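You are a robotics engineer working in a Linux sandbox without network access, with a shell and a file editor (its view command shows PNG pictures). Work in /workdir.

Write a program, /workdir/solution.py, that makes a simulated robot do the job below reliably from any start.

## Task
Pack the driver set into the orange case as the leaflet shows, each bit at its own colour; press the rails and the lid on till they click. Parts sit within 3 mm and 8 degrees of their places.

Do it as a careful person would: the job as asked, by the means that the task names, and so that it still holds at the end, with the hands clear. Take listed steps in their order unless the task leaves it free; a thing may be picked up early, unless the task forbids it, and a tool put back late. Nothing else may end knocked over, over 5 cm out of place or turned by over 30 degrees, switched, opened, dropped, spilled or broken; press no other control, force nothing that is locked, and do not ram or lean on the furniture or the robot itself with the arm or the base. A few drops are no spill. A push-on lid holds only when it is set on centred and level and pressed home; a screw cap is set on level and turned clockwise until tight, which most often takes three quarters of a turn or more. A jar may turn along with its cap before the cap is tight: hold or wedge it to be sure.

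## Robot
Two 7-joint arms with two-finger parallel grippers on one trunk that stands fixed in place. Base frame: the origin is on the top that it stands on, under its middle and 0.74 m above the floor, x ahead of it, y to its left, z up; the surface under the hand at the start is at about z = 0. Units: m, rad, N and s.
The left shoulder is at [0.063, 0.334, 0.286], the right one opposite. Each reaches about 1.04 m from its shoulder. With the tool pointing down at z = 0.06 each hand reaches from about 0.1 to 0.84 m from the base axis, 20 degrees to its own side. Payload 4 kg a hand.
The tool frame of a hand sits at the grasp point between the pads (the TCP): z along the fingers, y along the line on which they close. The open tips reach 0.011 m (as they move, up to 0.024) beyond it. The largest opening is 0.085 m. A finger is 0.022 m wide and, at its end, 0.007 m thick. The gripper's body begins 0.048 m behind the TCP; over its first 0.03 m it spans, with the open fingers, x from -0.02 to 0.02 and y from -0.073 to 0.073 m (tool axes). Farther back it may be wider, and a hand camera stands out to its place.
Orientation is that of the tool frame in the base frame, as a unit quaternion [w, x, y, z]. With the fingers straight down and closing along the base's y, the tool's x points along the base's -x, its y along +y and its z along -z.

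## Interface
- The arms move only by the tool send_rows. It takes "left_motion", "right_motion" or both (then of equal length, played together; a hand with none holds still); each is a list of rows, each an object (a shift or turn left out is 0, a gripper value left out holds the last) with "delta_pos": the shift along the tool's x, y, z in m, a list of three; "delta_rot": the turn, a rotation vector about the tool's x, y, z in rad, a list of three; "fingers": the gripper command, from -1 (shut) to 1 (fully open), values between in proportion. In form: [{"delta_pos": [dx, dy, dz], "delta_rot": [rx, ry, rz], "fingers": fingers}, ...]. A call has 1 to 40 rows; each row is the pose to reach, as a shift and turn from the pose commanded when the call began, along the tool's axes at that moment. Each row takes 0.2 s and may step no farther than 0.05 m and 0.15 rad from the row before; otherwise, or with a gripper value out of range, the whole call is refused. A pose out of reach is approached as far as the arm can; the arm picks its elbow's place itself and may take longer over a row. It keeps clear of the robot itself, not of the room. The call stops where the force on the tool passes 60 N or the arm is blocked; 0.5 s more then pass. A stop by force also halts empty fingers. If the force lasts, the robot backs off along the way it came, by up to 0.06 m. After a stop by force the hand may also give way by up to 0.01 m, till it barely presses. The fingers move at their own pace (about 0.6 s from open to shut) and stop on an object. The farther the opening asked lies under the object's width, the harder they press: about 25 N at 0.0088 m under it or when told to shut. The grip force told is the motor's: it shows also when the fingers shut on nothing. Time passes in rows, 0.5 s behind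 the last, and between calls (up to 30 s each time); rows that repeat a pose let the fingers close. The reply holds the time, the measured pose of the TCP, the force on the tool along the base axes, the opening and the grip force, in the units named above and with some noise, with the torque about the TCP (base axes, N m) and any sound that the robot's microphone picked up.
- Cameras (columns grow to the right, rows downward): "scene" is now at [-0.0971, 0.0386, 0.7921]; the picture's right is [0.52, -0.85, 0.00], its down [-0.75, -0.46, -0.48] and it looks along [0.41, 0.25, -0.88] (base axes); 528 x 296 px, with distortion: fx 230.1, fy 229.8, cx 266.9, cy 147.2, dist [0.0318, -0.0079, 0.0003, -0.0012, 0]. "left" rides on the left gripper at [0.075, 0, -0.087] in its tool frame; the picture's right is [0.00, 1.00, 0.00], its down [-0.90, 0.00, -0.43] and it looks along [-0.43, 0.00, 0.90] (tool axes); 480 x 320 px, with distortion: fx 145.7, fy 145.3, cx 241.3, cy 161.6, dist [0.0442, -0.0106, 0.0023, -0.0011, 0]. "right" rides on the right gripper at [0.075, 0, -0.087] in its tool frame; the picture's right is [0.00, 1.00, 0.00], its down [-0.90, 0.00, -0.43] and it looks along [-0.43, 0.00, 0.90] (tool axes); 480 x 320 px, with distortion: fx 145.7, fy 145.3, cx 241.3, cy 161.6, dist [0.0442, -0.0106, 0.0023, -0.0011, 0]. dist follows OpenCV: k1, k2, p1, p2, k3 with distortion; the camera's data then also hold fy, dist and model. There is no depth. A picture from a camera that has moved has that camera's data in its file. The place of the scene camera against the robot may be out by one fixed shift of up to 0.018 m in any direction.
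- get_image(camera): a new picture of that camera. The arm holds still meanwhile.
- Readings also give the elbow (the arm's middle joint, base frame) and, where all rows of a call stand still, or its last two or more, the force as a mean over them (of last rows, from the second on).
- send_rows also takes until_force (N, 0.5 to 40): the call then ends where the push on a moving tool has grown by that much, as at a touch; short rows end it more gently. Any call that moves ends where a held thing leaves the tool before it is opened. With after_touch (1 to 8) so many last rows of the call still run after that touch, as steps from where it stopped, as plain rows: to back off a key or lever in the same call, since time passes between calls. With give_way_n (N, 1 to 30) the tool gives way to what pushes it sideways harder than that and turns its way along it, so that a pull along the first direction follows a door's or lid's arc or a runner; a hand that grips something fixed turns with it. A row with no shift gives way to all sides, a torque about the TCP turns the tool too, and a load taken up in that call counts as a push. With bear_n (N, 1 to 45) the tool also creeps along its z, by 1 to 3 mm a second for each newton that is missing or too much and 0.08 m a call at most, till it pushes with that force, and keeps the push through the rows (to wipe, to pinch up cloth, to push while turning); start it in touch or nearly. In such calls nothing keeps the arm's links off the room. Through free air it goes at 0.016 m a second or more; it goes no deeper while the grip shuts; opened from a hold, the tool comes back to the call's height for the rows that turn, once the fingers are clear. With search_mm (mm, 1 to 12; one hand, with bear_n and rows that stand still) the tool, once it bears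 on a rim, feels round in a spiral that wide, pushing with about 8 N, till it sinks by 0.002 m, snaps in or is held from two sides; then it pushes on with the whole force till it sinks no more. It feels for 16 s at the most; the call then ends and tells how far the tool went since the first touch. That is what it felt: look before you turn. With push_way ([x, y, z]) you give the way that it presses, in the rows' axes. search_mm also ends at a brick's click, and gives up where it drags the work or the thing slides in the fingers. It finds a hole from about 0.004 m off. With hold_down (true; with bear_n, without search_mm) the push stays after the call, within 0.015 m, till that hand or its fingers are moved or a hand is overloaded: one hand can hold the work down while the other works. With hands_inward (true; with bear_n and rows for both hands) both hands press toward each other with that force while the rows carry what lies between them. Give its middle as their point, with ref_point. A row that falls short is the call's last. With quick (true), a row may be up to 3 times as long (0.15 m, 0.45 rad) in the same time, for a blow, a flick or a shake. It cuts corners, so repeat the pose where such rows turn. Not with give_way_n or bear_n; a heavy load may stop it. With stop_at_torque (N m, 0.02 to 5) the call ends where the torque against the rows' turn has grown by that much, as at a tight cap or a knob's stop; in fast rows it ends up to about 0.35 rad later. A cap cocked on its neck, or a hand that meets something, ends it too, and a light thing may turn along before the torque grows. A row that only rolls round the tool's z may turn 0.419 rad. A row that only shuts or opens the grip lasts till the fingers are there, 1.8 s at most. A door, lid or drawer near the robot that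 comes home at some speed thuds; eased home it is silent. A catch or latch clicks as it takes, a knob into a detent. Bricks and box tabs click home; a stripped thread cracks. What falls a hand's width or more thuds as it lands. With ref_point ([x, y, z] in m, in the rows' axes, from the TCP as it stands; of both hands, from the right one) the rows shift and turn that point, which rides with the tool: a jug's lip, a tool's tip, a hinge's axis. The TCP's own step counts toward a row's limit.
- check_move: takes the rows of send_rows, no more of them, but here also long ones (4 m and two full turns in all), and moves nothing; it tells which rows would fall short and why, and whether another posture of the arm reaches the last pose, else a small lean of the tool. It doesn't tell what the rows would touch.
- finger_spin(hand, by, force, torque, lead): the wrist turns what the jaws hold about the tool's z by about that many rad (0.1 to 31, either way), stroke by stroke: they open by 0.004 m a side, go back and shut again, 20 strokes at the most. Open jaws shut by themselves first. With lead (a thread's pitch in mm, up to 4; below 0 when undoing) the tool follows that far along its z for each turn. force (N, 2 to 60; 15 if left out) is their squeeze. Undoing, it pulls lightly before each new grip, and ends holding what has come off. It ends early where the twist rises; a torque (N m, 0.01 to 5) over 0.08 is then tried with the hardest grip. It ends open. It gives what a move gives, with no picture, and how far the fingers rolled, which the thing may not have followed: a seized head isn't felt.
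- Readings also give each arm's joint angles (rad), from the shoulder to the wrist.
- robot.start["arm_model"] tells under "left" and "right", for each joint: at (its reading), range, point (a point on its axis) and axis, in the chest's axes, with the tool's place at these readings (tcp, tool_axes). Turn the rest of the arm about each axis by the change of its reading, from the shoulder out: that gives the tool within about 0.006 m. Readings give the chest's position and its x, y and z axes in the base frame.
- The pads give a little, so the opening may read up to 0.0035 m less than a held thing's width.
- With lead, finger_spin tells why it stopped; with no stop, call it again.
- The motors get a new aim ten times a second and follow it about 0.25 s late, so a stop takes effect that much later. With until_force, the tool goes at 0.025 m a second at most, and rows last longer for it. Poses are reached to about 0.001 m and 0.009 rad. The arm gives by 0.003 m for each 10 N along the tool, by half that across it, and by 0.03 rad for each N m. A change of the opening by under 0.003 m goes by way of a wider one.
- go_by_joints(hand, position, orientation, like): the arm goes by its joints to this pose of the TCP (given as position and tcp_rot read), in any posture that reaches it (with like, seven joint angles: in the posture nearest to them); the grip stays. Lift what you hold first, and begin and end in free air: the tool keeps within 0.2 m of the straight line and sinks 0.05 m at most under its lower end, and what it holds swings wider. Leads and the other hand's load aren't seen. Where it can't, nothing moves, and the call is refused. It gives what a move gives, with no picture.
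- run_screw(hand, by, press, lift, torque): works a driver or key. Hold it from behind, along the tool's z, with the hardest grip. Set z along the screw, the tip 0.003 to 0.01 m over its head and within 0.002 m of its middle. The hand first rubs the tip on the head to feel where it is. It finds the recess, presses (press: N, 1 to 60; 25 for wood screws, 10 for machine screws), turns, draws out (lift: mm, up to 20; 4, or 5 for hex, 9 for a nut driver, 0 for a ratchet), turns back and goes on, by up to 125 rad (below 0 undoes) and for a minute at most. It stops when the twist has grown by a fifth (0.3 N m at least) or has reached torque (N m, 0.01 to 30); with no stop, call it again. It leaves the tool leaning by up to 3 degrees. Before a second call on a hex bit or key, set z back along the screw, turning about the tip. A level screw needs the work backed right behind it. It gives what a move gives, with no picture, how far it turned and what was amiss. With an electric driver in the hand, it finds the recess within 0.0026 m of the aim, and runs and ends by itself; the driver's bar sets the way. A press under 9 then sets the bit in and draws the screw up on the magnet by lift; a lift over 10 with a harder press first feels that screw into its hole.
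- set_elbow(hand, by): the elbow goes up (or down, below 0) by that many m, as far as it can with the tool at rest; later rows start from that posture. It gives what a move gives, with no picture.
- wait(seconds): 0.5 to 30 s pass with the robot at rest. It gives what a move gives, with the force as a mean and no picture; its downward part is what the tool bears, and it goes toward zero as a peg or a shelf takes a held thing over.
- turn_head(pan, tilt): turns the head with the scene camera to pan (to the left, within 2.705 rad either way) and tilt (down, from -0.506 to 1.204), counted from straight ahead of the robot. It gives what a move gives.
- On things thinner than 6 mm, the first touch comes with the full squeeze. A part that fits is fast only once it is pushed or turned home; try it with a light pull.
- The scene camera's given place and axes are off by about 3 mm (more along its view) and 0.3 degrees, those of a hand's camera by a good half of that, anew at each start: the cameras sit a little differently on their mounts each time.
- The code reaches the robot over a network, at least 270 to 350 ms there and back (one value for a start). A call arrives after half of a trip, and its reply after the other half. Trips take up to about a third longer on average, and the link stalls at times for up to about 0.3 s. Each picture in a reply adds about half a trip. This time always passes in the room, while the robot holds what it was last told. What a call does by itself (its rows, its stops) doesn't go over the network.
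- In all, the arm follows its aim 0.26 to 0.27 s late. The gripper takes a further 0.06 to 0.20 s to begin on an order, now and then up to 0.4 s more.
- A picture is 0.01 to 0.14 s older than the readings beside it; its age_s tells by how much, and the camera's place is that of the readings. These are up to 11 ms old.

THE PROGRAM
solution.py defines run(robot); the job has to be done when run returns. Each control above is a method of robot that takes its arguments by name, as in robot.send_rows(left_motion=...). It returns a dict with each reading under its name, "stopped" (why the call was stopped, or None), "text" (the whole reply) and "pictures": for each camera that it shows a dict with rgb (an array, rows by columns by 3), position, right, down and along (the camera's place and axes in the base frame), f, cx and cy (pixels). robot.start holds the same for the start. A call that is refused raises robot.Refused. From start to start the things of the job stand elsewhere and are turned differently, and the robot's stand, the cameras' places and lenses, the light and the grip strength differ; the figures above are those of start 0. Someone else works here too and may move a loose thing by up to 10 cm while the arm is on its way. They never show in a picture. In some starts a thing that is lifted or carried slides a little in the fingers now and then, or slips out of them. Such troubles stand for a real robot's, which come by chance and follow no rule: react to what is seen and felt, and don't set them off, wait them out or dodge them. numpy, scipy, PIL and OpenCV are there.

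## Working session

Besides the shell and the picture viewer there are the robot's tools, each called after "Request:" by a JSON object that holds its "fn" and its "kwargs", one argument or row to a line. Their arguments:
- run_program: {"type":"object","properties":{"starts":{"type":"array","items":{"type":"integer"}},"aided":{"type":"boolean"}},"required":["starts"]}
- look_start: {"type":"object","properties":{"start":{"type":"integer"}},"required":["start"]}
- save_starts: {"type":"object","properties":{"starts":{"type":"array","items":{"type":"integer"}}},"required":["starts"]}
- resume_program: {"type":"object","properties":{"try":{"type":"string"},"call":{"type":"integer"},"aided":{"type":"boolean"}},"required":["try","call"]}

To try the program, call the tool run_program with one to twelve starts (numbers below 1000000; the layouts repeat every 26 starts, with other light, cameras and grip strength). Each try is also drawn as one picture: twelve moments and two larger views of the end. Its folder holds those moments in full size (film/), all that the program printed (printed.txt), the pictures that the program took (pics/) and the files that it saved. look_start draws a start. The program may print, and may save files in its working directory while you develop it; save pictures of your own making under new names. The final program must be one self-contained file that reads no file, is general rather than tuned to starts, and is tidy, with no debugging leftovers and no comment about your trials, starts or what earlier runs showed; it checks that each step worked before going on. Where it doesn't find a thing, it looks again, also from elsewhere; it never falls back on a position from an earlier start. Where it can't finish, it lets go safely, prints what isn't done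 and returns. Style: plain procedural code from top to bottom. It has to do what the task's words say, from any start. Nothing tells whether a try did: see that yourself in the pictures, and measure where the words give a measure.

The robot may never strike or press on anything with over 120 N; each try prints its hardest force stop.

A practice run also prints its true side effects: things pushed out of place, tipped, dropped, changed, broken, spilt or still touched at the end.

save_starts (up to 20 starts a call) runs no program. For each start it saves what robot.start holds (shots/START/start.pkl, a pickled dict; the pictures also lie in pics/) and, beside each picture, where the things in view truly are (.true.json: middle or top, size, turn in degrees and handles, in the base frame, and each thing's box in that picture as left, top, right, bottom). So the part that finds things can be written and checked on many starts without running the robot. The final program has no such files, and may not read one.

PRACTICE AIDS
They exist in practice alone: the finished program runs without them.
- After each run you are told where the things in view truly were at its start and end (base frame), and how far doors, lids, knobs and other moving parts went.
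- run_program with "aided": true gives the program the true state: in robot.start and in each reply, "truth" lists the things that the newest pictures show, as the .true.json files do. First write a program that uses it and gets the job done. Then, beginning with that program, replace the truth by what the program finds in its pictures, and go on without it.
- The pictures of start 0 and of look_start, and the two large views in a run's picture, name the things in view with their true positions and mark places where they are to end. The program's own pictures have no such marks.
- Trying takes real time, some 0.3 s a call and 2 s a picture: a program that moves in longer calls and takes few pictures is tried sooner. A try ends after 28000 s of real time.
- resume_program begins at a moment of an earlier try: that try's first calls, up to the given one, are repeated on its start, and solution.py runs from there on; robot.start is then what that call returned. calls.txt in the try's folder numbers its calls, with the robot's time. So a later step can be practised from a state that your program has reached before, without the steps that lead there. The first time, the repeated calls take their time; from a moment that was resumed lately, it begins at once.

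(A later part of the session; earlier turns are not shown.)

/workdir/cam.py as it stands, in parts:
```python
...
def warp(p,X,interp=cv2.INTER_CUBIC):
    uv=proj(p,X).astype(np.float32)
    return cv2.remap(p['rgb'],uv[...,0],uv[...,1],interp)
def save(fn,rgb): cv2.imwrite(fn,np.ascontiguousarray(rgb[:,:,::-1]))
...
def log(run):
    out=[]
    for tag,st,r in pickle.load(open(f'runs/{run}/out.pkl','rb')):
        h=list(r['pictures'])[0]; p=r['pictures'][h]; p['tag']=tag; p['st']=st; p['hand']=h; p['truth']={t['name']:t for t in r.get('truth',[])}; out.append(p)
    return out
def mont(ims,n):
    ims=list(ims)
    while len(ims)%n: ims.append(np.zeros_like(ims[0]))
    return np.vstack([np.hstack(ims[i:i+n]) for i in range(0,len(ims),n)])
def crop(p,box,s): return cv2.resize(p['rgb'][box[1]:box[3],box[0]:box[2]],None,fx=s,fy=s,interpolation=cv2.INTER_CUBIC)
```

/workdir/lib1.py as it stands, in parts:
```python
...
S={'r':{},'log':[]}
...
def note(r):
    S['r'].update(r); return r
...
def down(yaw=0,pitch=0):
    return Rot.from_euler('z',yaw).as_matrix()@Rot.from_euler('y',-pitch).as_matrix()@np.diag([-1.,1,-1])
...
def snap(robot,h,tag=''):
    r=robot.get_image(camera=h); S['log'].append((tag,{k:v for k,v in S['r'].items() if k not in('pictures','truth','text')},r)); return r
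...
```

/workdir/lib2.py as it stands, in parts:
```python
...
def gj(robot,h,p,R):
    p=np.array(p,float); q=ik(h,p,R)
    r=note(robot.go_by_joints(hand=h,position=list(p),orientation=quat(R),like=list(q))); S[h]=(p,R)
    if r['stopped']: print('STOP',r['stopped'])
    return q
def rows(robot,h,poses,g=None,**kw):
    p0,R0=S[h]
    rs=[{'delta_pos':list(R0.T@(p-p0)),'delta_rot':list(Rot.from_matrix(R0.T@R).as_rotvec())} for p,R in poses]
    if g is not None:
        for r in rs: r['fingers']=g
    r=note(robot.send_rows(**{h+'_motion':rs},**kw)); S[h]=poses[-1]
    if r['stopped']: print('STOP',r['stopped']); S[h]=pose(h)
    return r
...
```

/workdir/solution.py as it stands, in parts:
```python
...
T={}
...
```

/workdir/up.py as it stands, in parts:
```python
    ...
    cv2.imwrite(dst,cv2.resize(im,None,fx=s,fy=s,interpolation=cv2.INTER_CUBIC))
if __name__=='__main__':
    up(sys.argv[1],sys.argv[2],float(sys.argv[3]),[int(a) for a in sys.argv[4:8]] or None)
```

View /workdir/tmp/a.png

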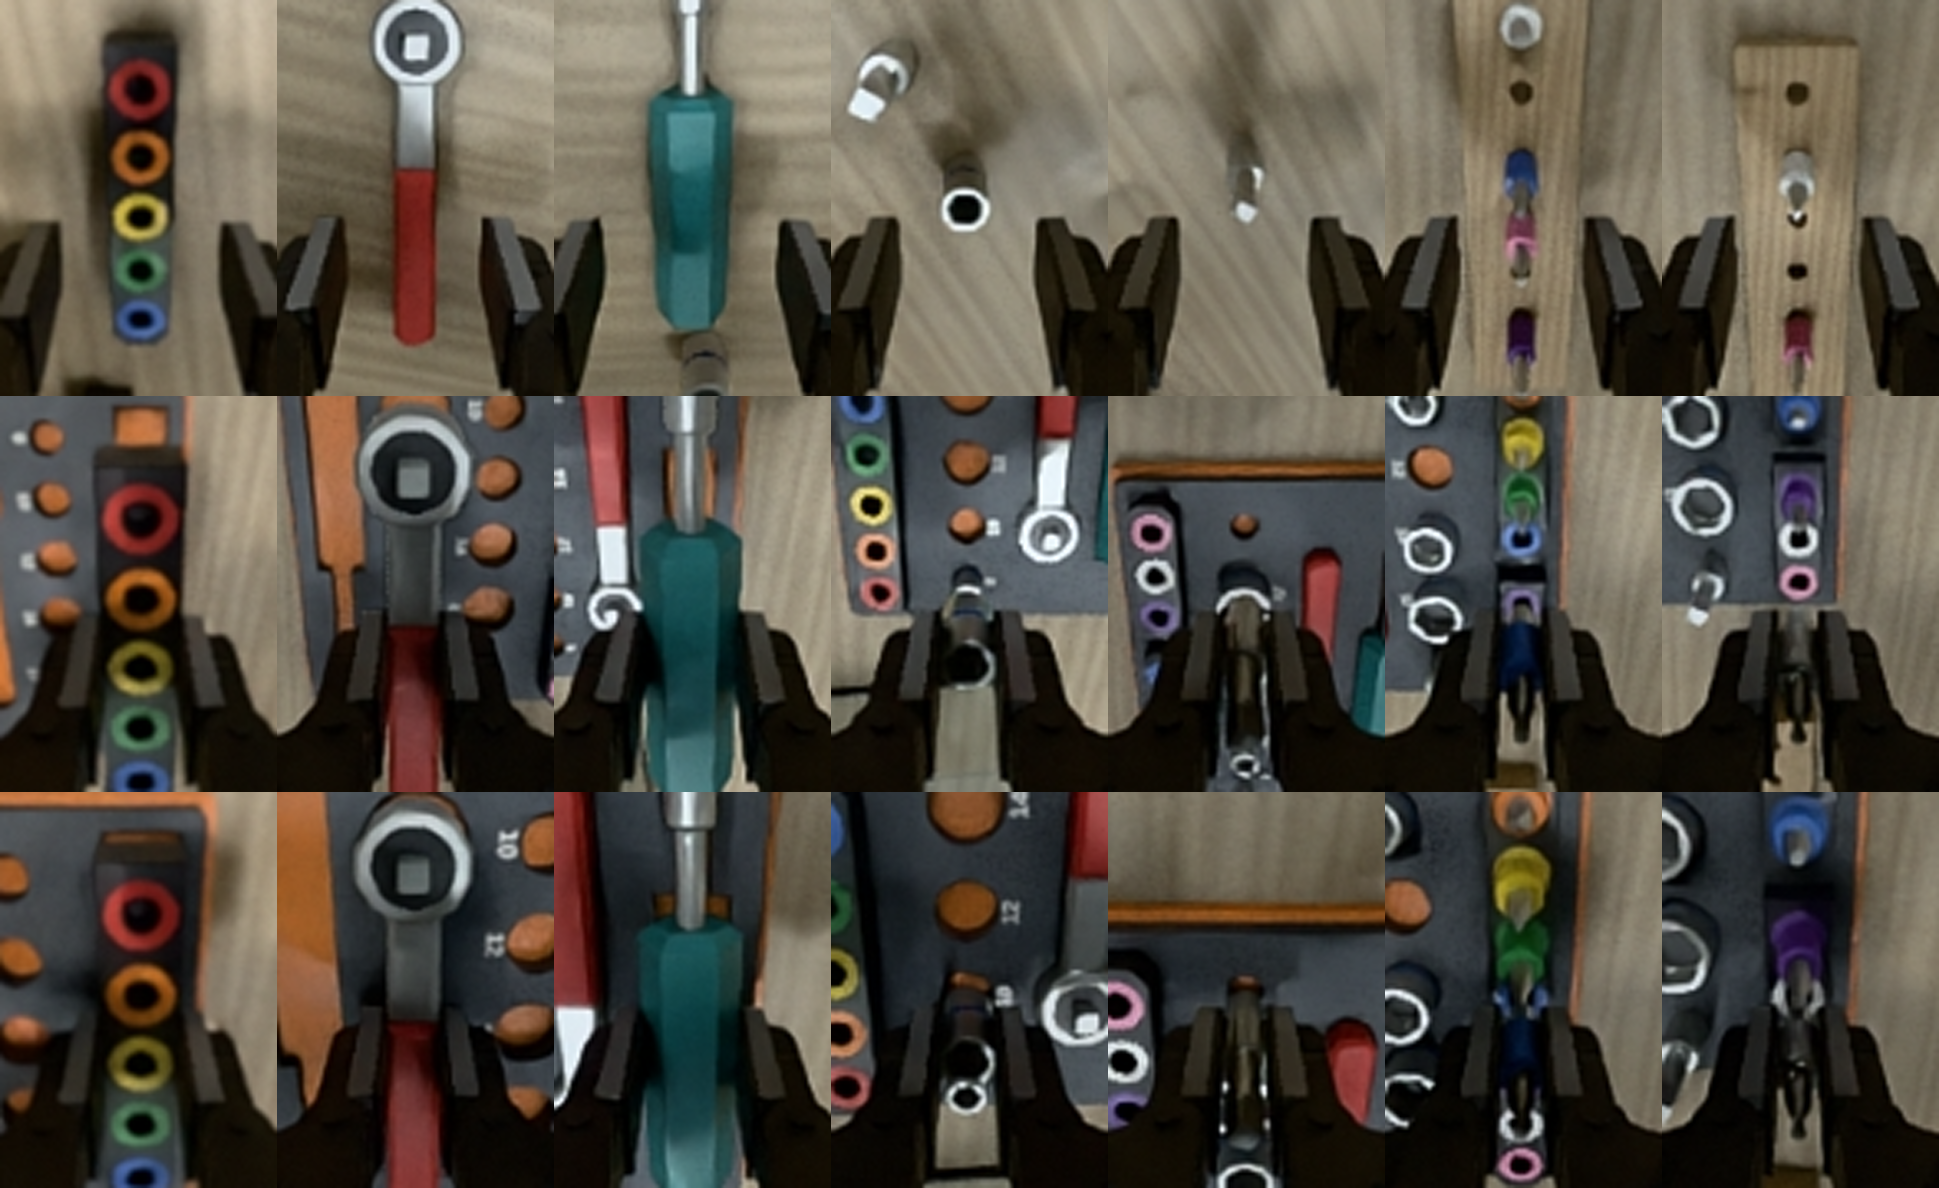

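```bash
cd /workdir; grep -E "RESULT|^[a-zA-Z]|went" runs/009_start15/printed.txt | head -12 | cut -c1-150; grep -E "RESULT|went" runs/009_start1/printed.txt runs/009_start17/printed.txt -h | sed 's/RESULT.*case//' | uniq; sed -n '/short bit/,/RESULT/p' runs/009_start15/printed.txt | cut -c1-120 | grep -v "changed by"; python3 - <<'E'
from cam import *
L=log('009_start15')
for p in L[:20]: print(p['tag'],[(p['truth'][n]['centre'],p['truth'][n]['yaw']) for n in ('orange driver case','short bit rail') if n in p['truth']])
E
cat > t1.py <<'E'
from cam import *
def prep(p):
    im=p['rgb'].astype(np.float32)+2; H,W=im.shape[:2]
    a=np.log(im[...,0]/im[...,1]); b=np.log(im[...,2]/im[...,1])
    ok=(im[...,1]>60)&(im[...,0]<250)&(a-b>0.15)&(a<0.4)
    h,ea,eb=np.histogram2d(a[ok],b[ok],bins=50,range=[[-0.1,0.4],[-0.6,0]])
    i,j=np.unravel_index(cv2.GaussianBlur(h,(0,0),2).argmax(),h.shape)
    w=ok&(abs(a-ea[i]-0.005)<0.04)&(abs(b-eb[j]-0.006)<0.08)
    wood=np.median(im[w],0); p['n']=im*(np.float32([160,135,100])/wood); return wood
if __name__=='__main__':
  ims=[]
  for run,idx in (('007_start9',(3,9)),('007_start4',(8,9)),('007_start0',(3,11))):
    L=[p for p in log(run) if p['tag']=='survey']
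    for i in idx:
        p=L[i]; print(prep(p)); n=p['n'][:200]
        g=n[...,2]-0.625*n[...,0]
        ims+= [np.clip(n,0,255).astype(np.uint8),np.repeat(np.clip(100+g*4,0,255).astype(np.uint8)[...,None],3,2)]
  save('tmp/a.png',mont(ims,4))
E
python3 t1.py
```

```text
long bit rail right
    > the right tool went since the first touch: [0.0, 0.0003, -0.0007]
   RESULT -0.6 -0.3 [0.01, 0.032] 0.0 0 case [0.319, 0.232, 0.01] -82.0
short bit rail right
MOVED
   RESULT 0.0 -0.3 [0.01, 0.032] 0.0 0 case [0.319, 0.232, 0.01] -82.0
ratchet right
    > the right tool went since the first touch: [-0.0105, 0.0033, -0.0028]
   RESULT 0.3 -0.2 [0.014, 0.037] 0.0 0 case [0.308, 0.236, 0.01] -82.0
teal bit driver right
   RESULT 0.2 -0.3 [0.014, 0.036] 0.0 0 case [0.308, 0.236, 0.01] -82.0
eight millimetre socket right
    [0.33, 0.184, 0.01] -95.0
    > the left tool went since the first touch: [-0.0014, 0.0001, 0.0001]
    [0.329, 0.185, 0.01] -94.0
    > the right tool went since the first touch: [0.0001, -0.0025, 0.0002]
    [0.329, 0.183, 0.01] -95.0
    > the left tool went since the first touch: [-0.0004, -0.0014, -0.0003]
    [0.329, 0.182, 0.01] -95.0
    [0.348, 0.142, 0.01] -85.0
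    > the left tool went since the first touch: [-0.0012, 0.0032, 0.0001]
    [0.348, 0.144, 0.01] -84.0
    > the left tool went since the first touch: [0.0, 0.0012, 0.0002]
    [0.348, 0.145, 0.01] -84.0
short bit rail right
MOVED
   down 112.8 [0.2521, -0.1527, 0.0354] [0.5, -0.3, -0.8] 0.0416 0.0
   shut 114.8 [0.2521, -0.1527, 0.0354] [-0.7, 0.5, 0.1] 0.0203 43.9
   grip [-0.3 -0.1 24.4] yaw 0 tilt 0
   carry [-0.2 -0.3 23.6] yaw 0 tilt 0
   over [-0.2 -0.4 23.7] yaw 0 tilt 0
   touch depth 4.4 126.2 [0.3802, 0.1845, 0.0511] [0.2, 0.8, -0.8] 0.0203 43.9
    > heard: snap
   bear 10 depth 10.0 128.5 [0.3802, 0.1847, 0.0455] [-1.4, -1.0, 9.4] 0.0203 43.9
   bear 20 depth 10.0 130.8 [0.3802, 0.1847, 0.0455] [-3.9, -4.7, 19.3] 0.0203 43.5
   bear 30 depth 10.1 133.1 [0.3802, 0.1848, 0.0454] [-6.6, -8.1, 29.3] 0.0203 44.0
   open 135.7 [0.3799, 0.1844, 0.0454] [0.1, 0.1, 0.1] 0.0276 0.1
   RESULT 0.0 -0.3 [0.01, 0.032] 0.0 0 case [0.319, 0.232, 0.01] -82.0
x [([0.319, 0.232, 0.01], -82.0)]
x [([0.319, 0.232, 0.01], -82.0)]
survey [([0.319, 0.232, 0.01], -82.0)]
survey [([0.319, 0.232, 0.01], -82.0), ([0.331, -0.205, 0.011], -94.0)]
survey [([0.319, 0.232, 0.01], -82.0)]
survey [([0.319, 0.232, 0.01], -82.0)]
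x []
look:long bit rail [([0.319, 0.232, 0.01], -82.0)]
hover:long bit rail [([0.319, 0.232, 0.01], -82.0)]
grip:long bit rail [([0.319, 0.232, 0.01], -82.0)]
carry:long bit rail [([0.319, 0.232, 0.01], -82.0)]
over:long bit rail [([0.319, 0.232, 0.01], -82.0)]
after:long bit rail [([0.319, 0.232, 0.01], -82.0)]
look:short bit rail [([0.331, -0.205, 0.011], -94.0)]
hover:short bit rail [([0.252, -0.153, 0.011], -89.0)]
hover:short bit rail [([0.252, -0.153, 0.011], -89.0)]
grip:short bit rail [([0.252, -0.153, 0.011], -89.0)]
carry:short bit rail [([0.319, 0.232, 0.01], -82.0), ([0.38, 0.184, 0.106], -82.0)]
over:short bit rail [([0.319, 0.232, 0.01], -82.0), ([0.379, 0.184, 0.039], -82.0)]
after:short bit rail [([0.319, 0.232, 0.01], -82.0), ([0.38, 0.184, 0.021], -82.0)]
[159. 136. 106.]
[139. 127. 105.]
[184. 153. 113.]
[166. 137. 100.]
[150. 132. 109.]
[143. 124.  99.]
```

View /workdir/tmp/a.png

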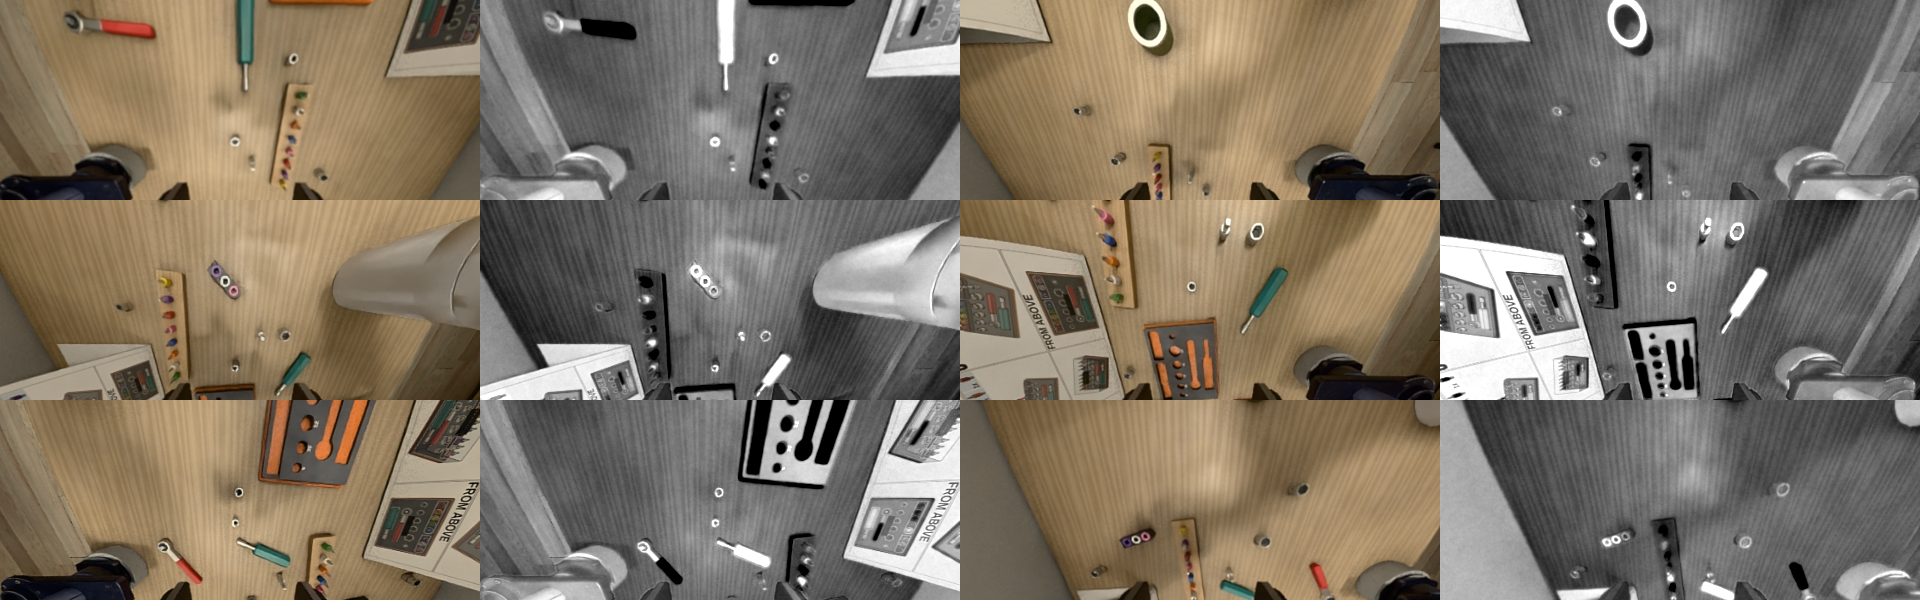

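```bash
cd /workdir; cat lib1.py lib2.py > solution.py; cat >> solution.py <<'E'
import re
def probe(robot,h,poses):
    p0,R0=S[h]
    rs=[{'delta_pos':list(R0.T@(np.array(p)-p0)),'delta_rot':list(Rot.from_matrix(R0.T@R).as_rotvec())} for p,R in poses]
    t=robot.check_move(**{h+'_motion':rs})['text']; m=re.search(r'row (\d+)',t)
    return (np.round(poses[int(m.group(1))-1][0],3),t[t.find('('):][:150]) if m and 'short' in t else t[:100]
def main(robot):
    gj(robot,'right',[0.25,-0.65,0.35],down(2.1))
    gj(robot,'left',[0.3,0.05,0.2],down(np.pi))
    if robot.start['left_position'][0]<0.417:
        gj(robot,'right',[0.3,-0.15,0.3],down(np.pi/2,np.radians(65))); snap(robot,'right','side')
        gj(robot,'left',[0.3,0.05,0.2],down(np.pi/2)); snap(robot,'right','front')
        rows(robot,'left',[S['left']],-0.15); snap(robot,'right','front')
        rows(robot,'left',[S['left']],-0.7); snap(robot,'right','front')
        gj(robot,'left',[0.25,0.65,0.35],down(-2.1))
        gj(robot,'right',[0.25,-0.65,0.35],down(2.1))
        note(robot.turn_head(pan=0,tilt=1.0))
        gj(robot,'left',[0.2,0.08,0.2],down(-2.5,np.radians(45))); snap(robot,'left','mast')
        gj(robot,'left',[0.07,0.14,0.25],down(-1.9,np.radians(20))); snap(robot,'left','mast')
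        return
    gj(robot,'left',[0.25,0.65,0.35],down(-2.1)); note(robot.turn_head(pan=0,tilt=1.0))
    h='right'
    for y in (np.pi/2,np.pi,-np.pi/2,0):
        gj(robot,h,[0.3,0.0,0.12],down(y))
        print('yaw',round(y,2))
        print(' base from front',probe(robot,h,[([x,0.33,0.038],down(y)) for x in np.arange(0.26,0.07,-0.005)]))
        print(' base from right',probe(robot,h,[([0.25,0.14,0.038],down(y))]+[([0.06,x,0.038],down(y)) for x in np.arange(0.16,0.33,0.005)]))
        print(' mast from front',probe(robot,h,[([x,0,0.038],down(y)) for x in np.arange(0.2,0.02,-0.005)]))
        print(' own base',probe(robot,h,[([x,-0.28,0.038],down(y)) for x in np.arange(0.35,0.16,-0.005)]))
        print(' far',probe(robot,h,[([x,0.2,0.06],down(y)) for x in np.arange(0.45,0.64,0.005)]))
E
```

```text
(no output)
```

Request:
{"fn": "run_program", "kwargs": {
  "starts": [1,0],
  "aided": true
}}

```text
start 1: the program ran to its end; ended at 56 s after 17 calls; force stops 0; side effects: none; picture: runs/010_start1/film.png
truly, at the start (base frame, m): orange driver case middle [0.33, 0.184, 0.01], turned -95.0 degrees; red collar bit middle [0.454, -0.181, 0.033], turned -99.0 degrees; orange collar bit middle [0.465, -0.104, 0.033], turned -99.0 degrees; yellow collar bit middle [0.446, -0.232, 0.033], turned -99.0 degrees; green collar bit middle [0.473, -0.052, 0.033], turned -99.0 degrees; blue collar bit middle [0.461, -0.129, 0.033], turned -99.0 degrees; purple collar bit middle [0.45, -0.207, 0.033], turned -99.0 degrees; white collar bit middle [0.469, -0.078, 0.033], turned -99.0 degrees; pink collar bit middle [0.458, -0.155, 0.033], turned -99.0 degrees; eight millimetre socket middle [0.524, -0.003, 0.014], turned -162.0 degrees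; ten millimetre socket middle [0.388, -0.201, 0.014], turned 67.0 degrees; twelve millimetre socket middle [0.48, 0.152, 0.014], turned -29.0 degrees; fourteen millimetre socket middle [0.214, -0.225, 0.014], turned -71.0 degrees; seventeen millimetre socket middle [0.213, -0.11, 0.014], turned 1.0 degrees; extension bar middle [0.259, -0.113, 0.027], turned -77.0 degrees; ratchet middle [0.189, 0.017, 0.012], turned 143.0 degrees
truly, at the end (base frame, m): orange driver case middle [0.33, 0.184, 0.01], turned -95.0 degrees; red collar bit middle [0.454, -0.181, 0.033], turned -99.0 degrees; orange collar bit middle [0.465, -0.104, 0.033], turned -99.0 degrees; yellow collar bit middle [0.446, -0.232, 0.033], turned -99.0 degrees; green collar bit middle [0.473, -0.052, 0.033], turned -99.0 degrees; blue collar bit middle [0.461, -0.129, 0.033], turned -99.0 degrees; purple collar bit middle [0.45, -0.207, 0.033], turned -99.0 degrees; white collar bit middle [0.469, -0.078, 0.033], turned -99.0 degrees; pink collar bit middle [0.458, -0.155, 0.033], turned -99.0 degrees; ten millimetre socket middle [0.388, -0.201, 0.014], turned 67.0 degrees; twelve millimetre socket middle [0.48, 0.152, 0.014], turned -29.0 degrees; fourteen millimetre socket middle [0.214, -0.225, 0.014], turned -71.0 degrees; seventeen millimetre socket middle [0.213, -0.11, 0.014], turned 1.0 degrees; extension bar middle [0.259, -0.113, 0.027], turned -77.0 degrees; ratchet middle [0.189, 0.017, 0.012], turned 143.0 degrees; teal bit driver middle [0.282, -0.026, 0.011], turned -82.0 degrees

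start 0: the program ran to its end; ended at 54 s after 28 calls; force stops 0; side effects: none; picture: runs/010_start0/film.png
truly, at the start (base frame, m): orange driver case middle [0.382, 0.263, 0.01], turned 84.0 degrees; red collar bit middle [0.449, -0.074, 0.033], turned -84.0 degrees; orange collar bit middle [0.44, 0.003, 0.033], turned -84.0 degrees; yellow collar bit middle [0.455, -0.126, 0.033], turned -84.0 degrees; green collar bit middle [0.435, 0.055, 0.033], turned -84.0 degrees; blue collar bit middle [0.443, -0.023, 0.033], turned -84.0 degrees; purple collar bit middle [0.452, -0.1, 0.033], turned -84.0 degrees; white collar bit middle [0.438, 0.029, 0.033], turned -84.0 degrees; pink collar bit middle [0.446, -0.049, 0.033], turned -84.0 degrees; eight millimetre socket middle [0.256, 0.101, 0.014], turned 38.0 degrees; ten millimetre socket middle [0.263, 0.153, 0.014], turned -159.0 degrees; twelve millimetre socket middle [0.649, -0.03, 0.014], turned -174.0 degrees; fourteen millimetre socket middle [0.249, -0.194, 0.014], turned -104.0 degrees; seventeen millimetre socket middle [0.293, -0.102, 0.014], turned -145.0 degrees; extension bar middle [0.357, -0.028, 0.027], turned -70.0 degrees; ratchet middle [0.133, 0.009, 0.012], turned -56.0 degrees
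truly, at the end (base frame, m): orange driver case middle [0.382, 0.263, 0.01], turned 84.0 degrees; red collar bit middle [0.449, -0.074, 0.033], turned -84.0 degrees; orange collar bit middle [0.44, 0.003, 0.033], turned -84.0 degrees; yellow collar bit middle [0.455, -0.126, 0.033], turned -84.0 degrees; green collar bit middle [0.435, 0.055, 0.033], turned -84.0 degrees; blue collar bit middle [0.443, -0.023, 0.033], turned -84.0 degrees; purple collar bit middle [0.452, -0.1, 0.033], turned -84.0 degrees; white collar bit middle [0.438, 0.029, 0.033], turned -84.0 degrees; pink collar bit middle [0.446, -0.049, 0.033], turned -84.0 degrees; eight millimetre socket middle [0.256, 0.101, 0.014], turned 38.0 degrees; ten millimetre socket middle [0.263, 0.153, 0.014], turned -159.0 degrees; fourteen millimetre socket middle [0.249, -0.194, 0.014], turned -104.0 degrees; seventeen millimetre socket middle [0.293, -0.102, 0.014], turned -145.0 degrees; extension bar middle [0.357, -0.028, 0.027], turned -70.0 degrees; ratchet middle [0.133, 0.009, 0.012], turned -56.0 degrees; teal bit driver middle [0.314, 0.036, 0.011], turned 156.0 degrees
```

```bash
cd /workdir; cut -c1-220 runs/010*/printed.txt; python3 - <<'E'
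from cam import *
L=log('010_start1')
ims=[]
for p in L[:4]:
    U,Z=np.meshgrid(np.arange(-0.12,0.1201,0.0005),np.arange(0.37,-0.05,-0.0005))
    im=warp(p,np.stack([0.3+U,0*U+0.05,0.2+Z],-1))
    im=(255*(im/255)**0.6).astype(np.uint8)
    for z in np.arange(-0.04,0.37,0.02):
        v=int((0.37-z)/0.0005); im[v,::4]=(0,255,255); cv2.putText(im,'%d'%round(z*1000),(0,v-2),0,0.4,(255,255,0),1)
    im[::4,::40]=(0,255,255)
    ims.append(im)
save('tmp/a.png',np.vstack([np.hstack(ims)[:,:1920],np.hstack([crop(p,(0,0,480,320),2) for p in (L[4:]*2)[:2]])]))
E
```

```text
yaw 1.57
 base from front (array([0.185, 0.33 , 0.038]), "(row 16: the arm would meet the robot's body; short by 0.008 m and 0.0 rad; no clear posture reaches the last pose from here)")
 base from right (array([0.06 , 0.23 , 0.038]), "(row 16: the arm would meet the robot's body; short by 0.005 m and 0.0 rad; no clear posture reaches the last pose from here)")
 mast from front (array([0.105, 0.   , 0.038]), "(row 20: the arm would meet the robot's body; short by 0.005 m and 0.0 rad; no clear posture reaches the last pose from here)")
 own base (array([ 0.275, -0.28 ,  0.038]), '(row 16: joint 4, 7 at its end (1 is at the shoulder); short by 0.006 m and 0.0 rad; no clear posture reaches the last pose from here; it does with th')
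 far (array([0.57, 0.2 , 0.06]), '(row 25: joint 4 at its end (1 is at the shoulder); short by 0.004 m and 0.0 rad; no clear posture reaches the last pose from here; it does with the t')
yaw 3.14
 base from front (array([0.165, 0.33 , 0.038]), '(row 20: the arm would meet the other arm; short by 0.007 m and 0.0 rad; no clear posture reaches the last pose from here)')
 base from right (array([0.06 , 0.21 , 0.038]), "(row 12: the arm would meet the robot's body; short by 0.006 m and 0.0 rad; no clear posture reaches the last pose from here)")
 mast from front (array([0.06 , 0.   , 0.038]), "(row 29: the arm would meet the robot's body; short by 0.008 m and 0.0 rad; no clear posture reaches the last pose from here)")
 own base (array([ 0.275, -0.28 ,  0.038]), '(row 16: joint 4 at its end (1 is at the shoulder); short by 0.004 m and 0.0 rad; no clear posture reaches the last pose from here; it does with the t')
 far (array([0.57, 0.2 , 0.06]), '(row 25: joint 4 at its end (1 is at the shoulder); short by 0.004 m and 0.0 rad; no clear posture reaches the last pose from here; it does with the t')
yaw -1.57
 base from front (array([0.185, 0.33 , 0.038]), "(row 16: the arm would meet the robot's body; short by 0.008 m and 0.0 rad; no clear posture reaches the last pose from here)")
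 base from right (array([0.06 , 0.185, 0.038]), "(row 7: the arm would meet the robot's body; short by 0.004 m and 0.0 rad; no clear posture reaches the last pose from here)")
 mast from front (array([0.105, 0.   , 0.038]), "(row 20: the arm would meet the robot's body; short by 0.005 m and 0.0 rad; no clear posture reaches the last pose from here)")
 own base (array([ 0.275, -0.28 ,  0.038]), '(row 16: joint 4 at its end (1 is at the shoulder); short by 0.004 m and 0.0 rad; no clear posture reaches the last pose from here; it does with the t')
 far (array([0.57, 0.2 , 0.06]), '(row 25: joint 4 at its end (1 is at the shoulder); short by 0.004 m and 0.0 rad; no clear posture reaches the last pose from here; it does with the t')
yaw 0
 base from front (array([0.21 , 0.33 , 0.038]), "(row 11: the arm would meet the robot's body; short by 0.007 m and 0.0 rad; no clear posture reaches the last pose from here)")
 base from right (array([0.06 , 0.21 , 0.038]), "(row 12: the arm would meet the robot's body; short by 0.006 m and 0.0 rad; no clear posture reaches the last pose from here)")
 mast from front (array([0.1  , 0.   , 0.038]), "(row 21: the arm would meet the robot's body; short by 0.005 m and 0.0 rad; no clear posture reaches the last pose from here)")
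 own base (array([ 0.275, -0.28 ,  0.038]), '(row 16: joint 4 at its end (1 is at the shoulder); short by 0.004 m and 0.0 rad; no clear posture reaches the last pose from here; it does with the t')
 far (array([0.57, 0.2 , 0.06]), '(row 25: joint 4 at its end (1 is at the shoulder); short by 0.004 m and 0.0 rad; no clear posture reaches the last pose from here; it does with the t')
real 1797945576.1048682 53.18047332763672
                                                                                                                                                                                                                            
real 1797945574.573108 44.60946774482727
                                                                                                                                                                                                                            
```

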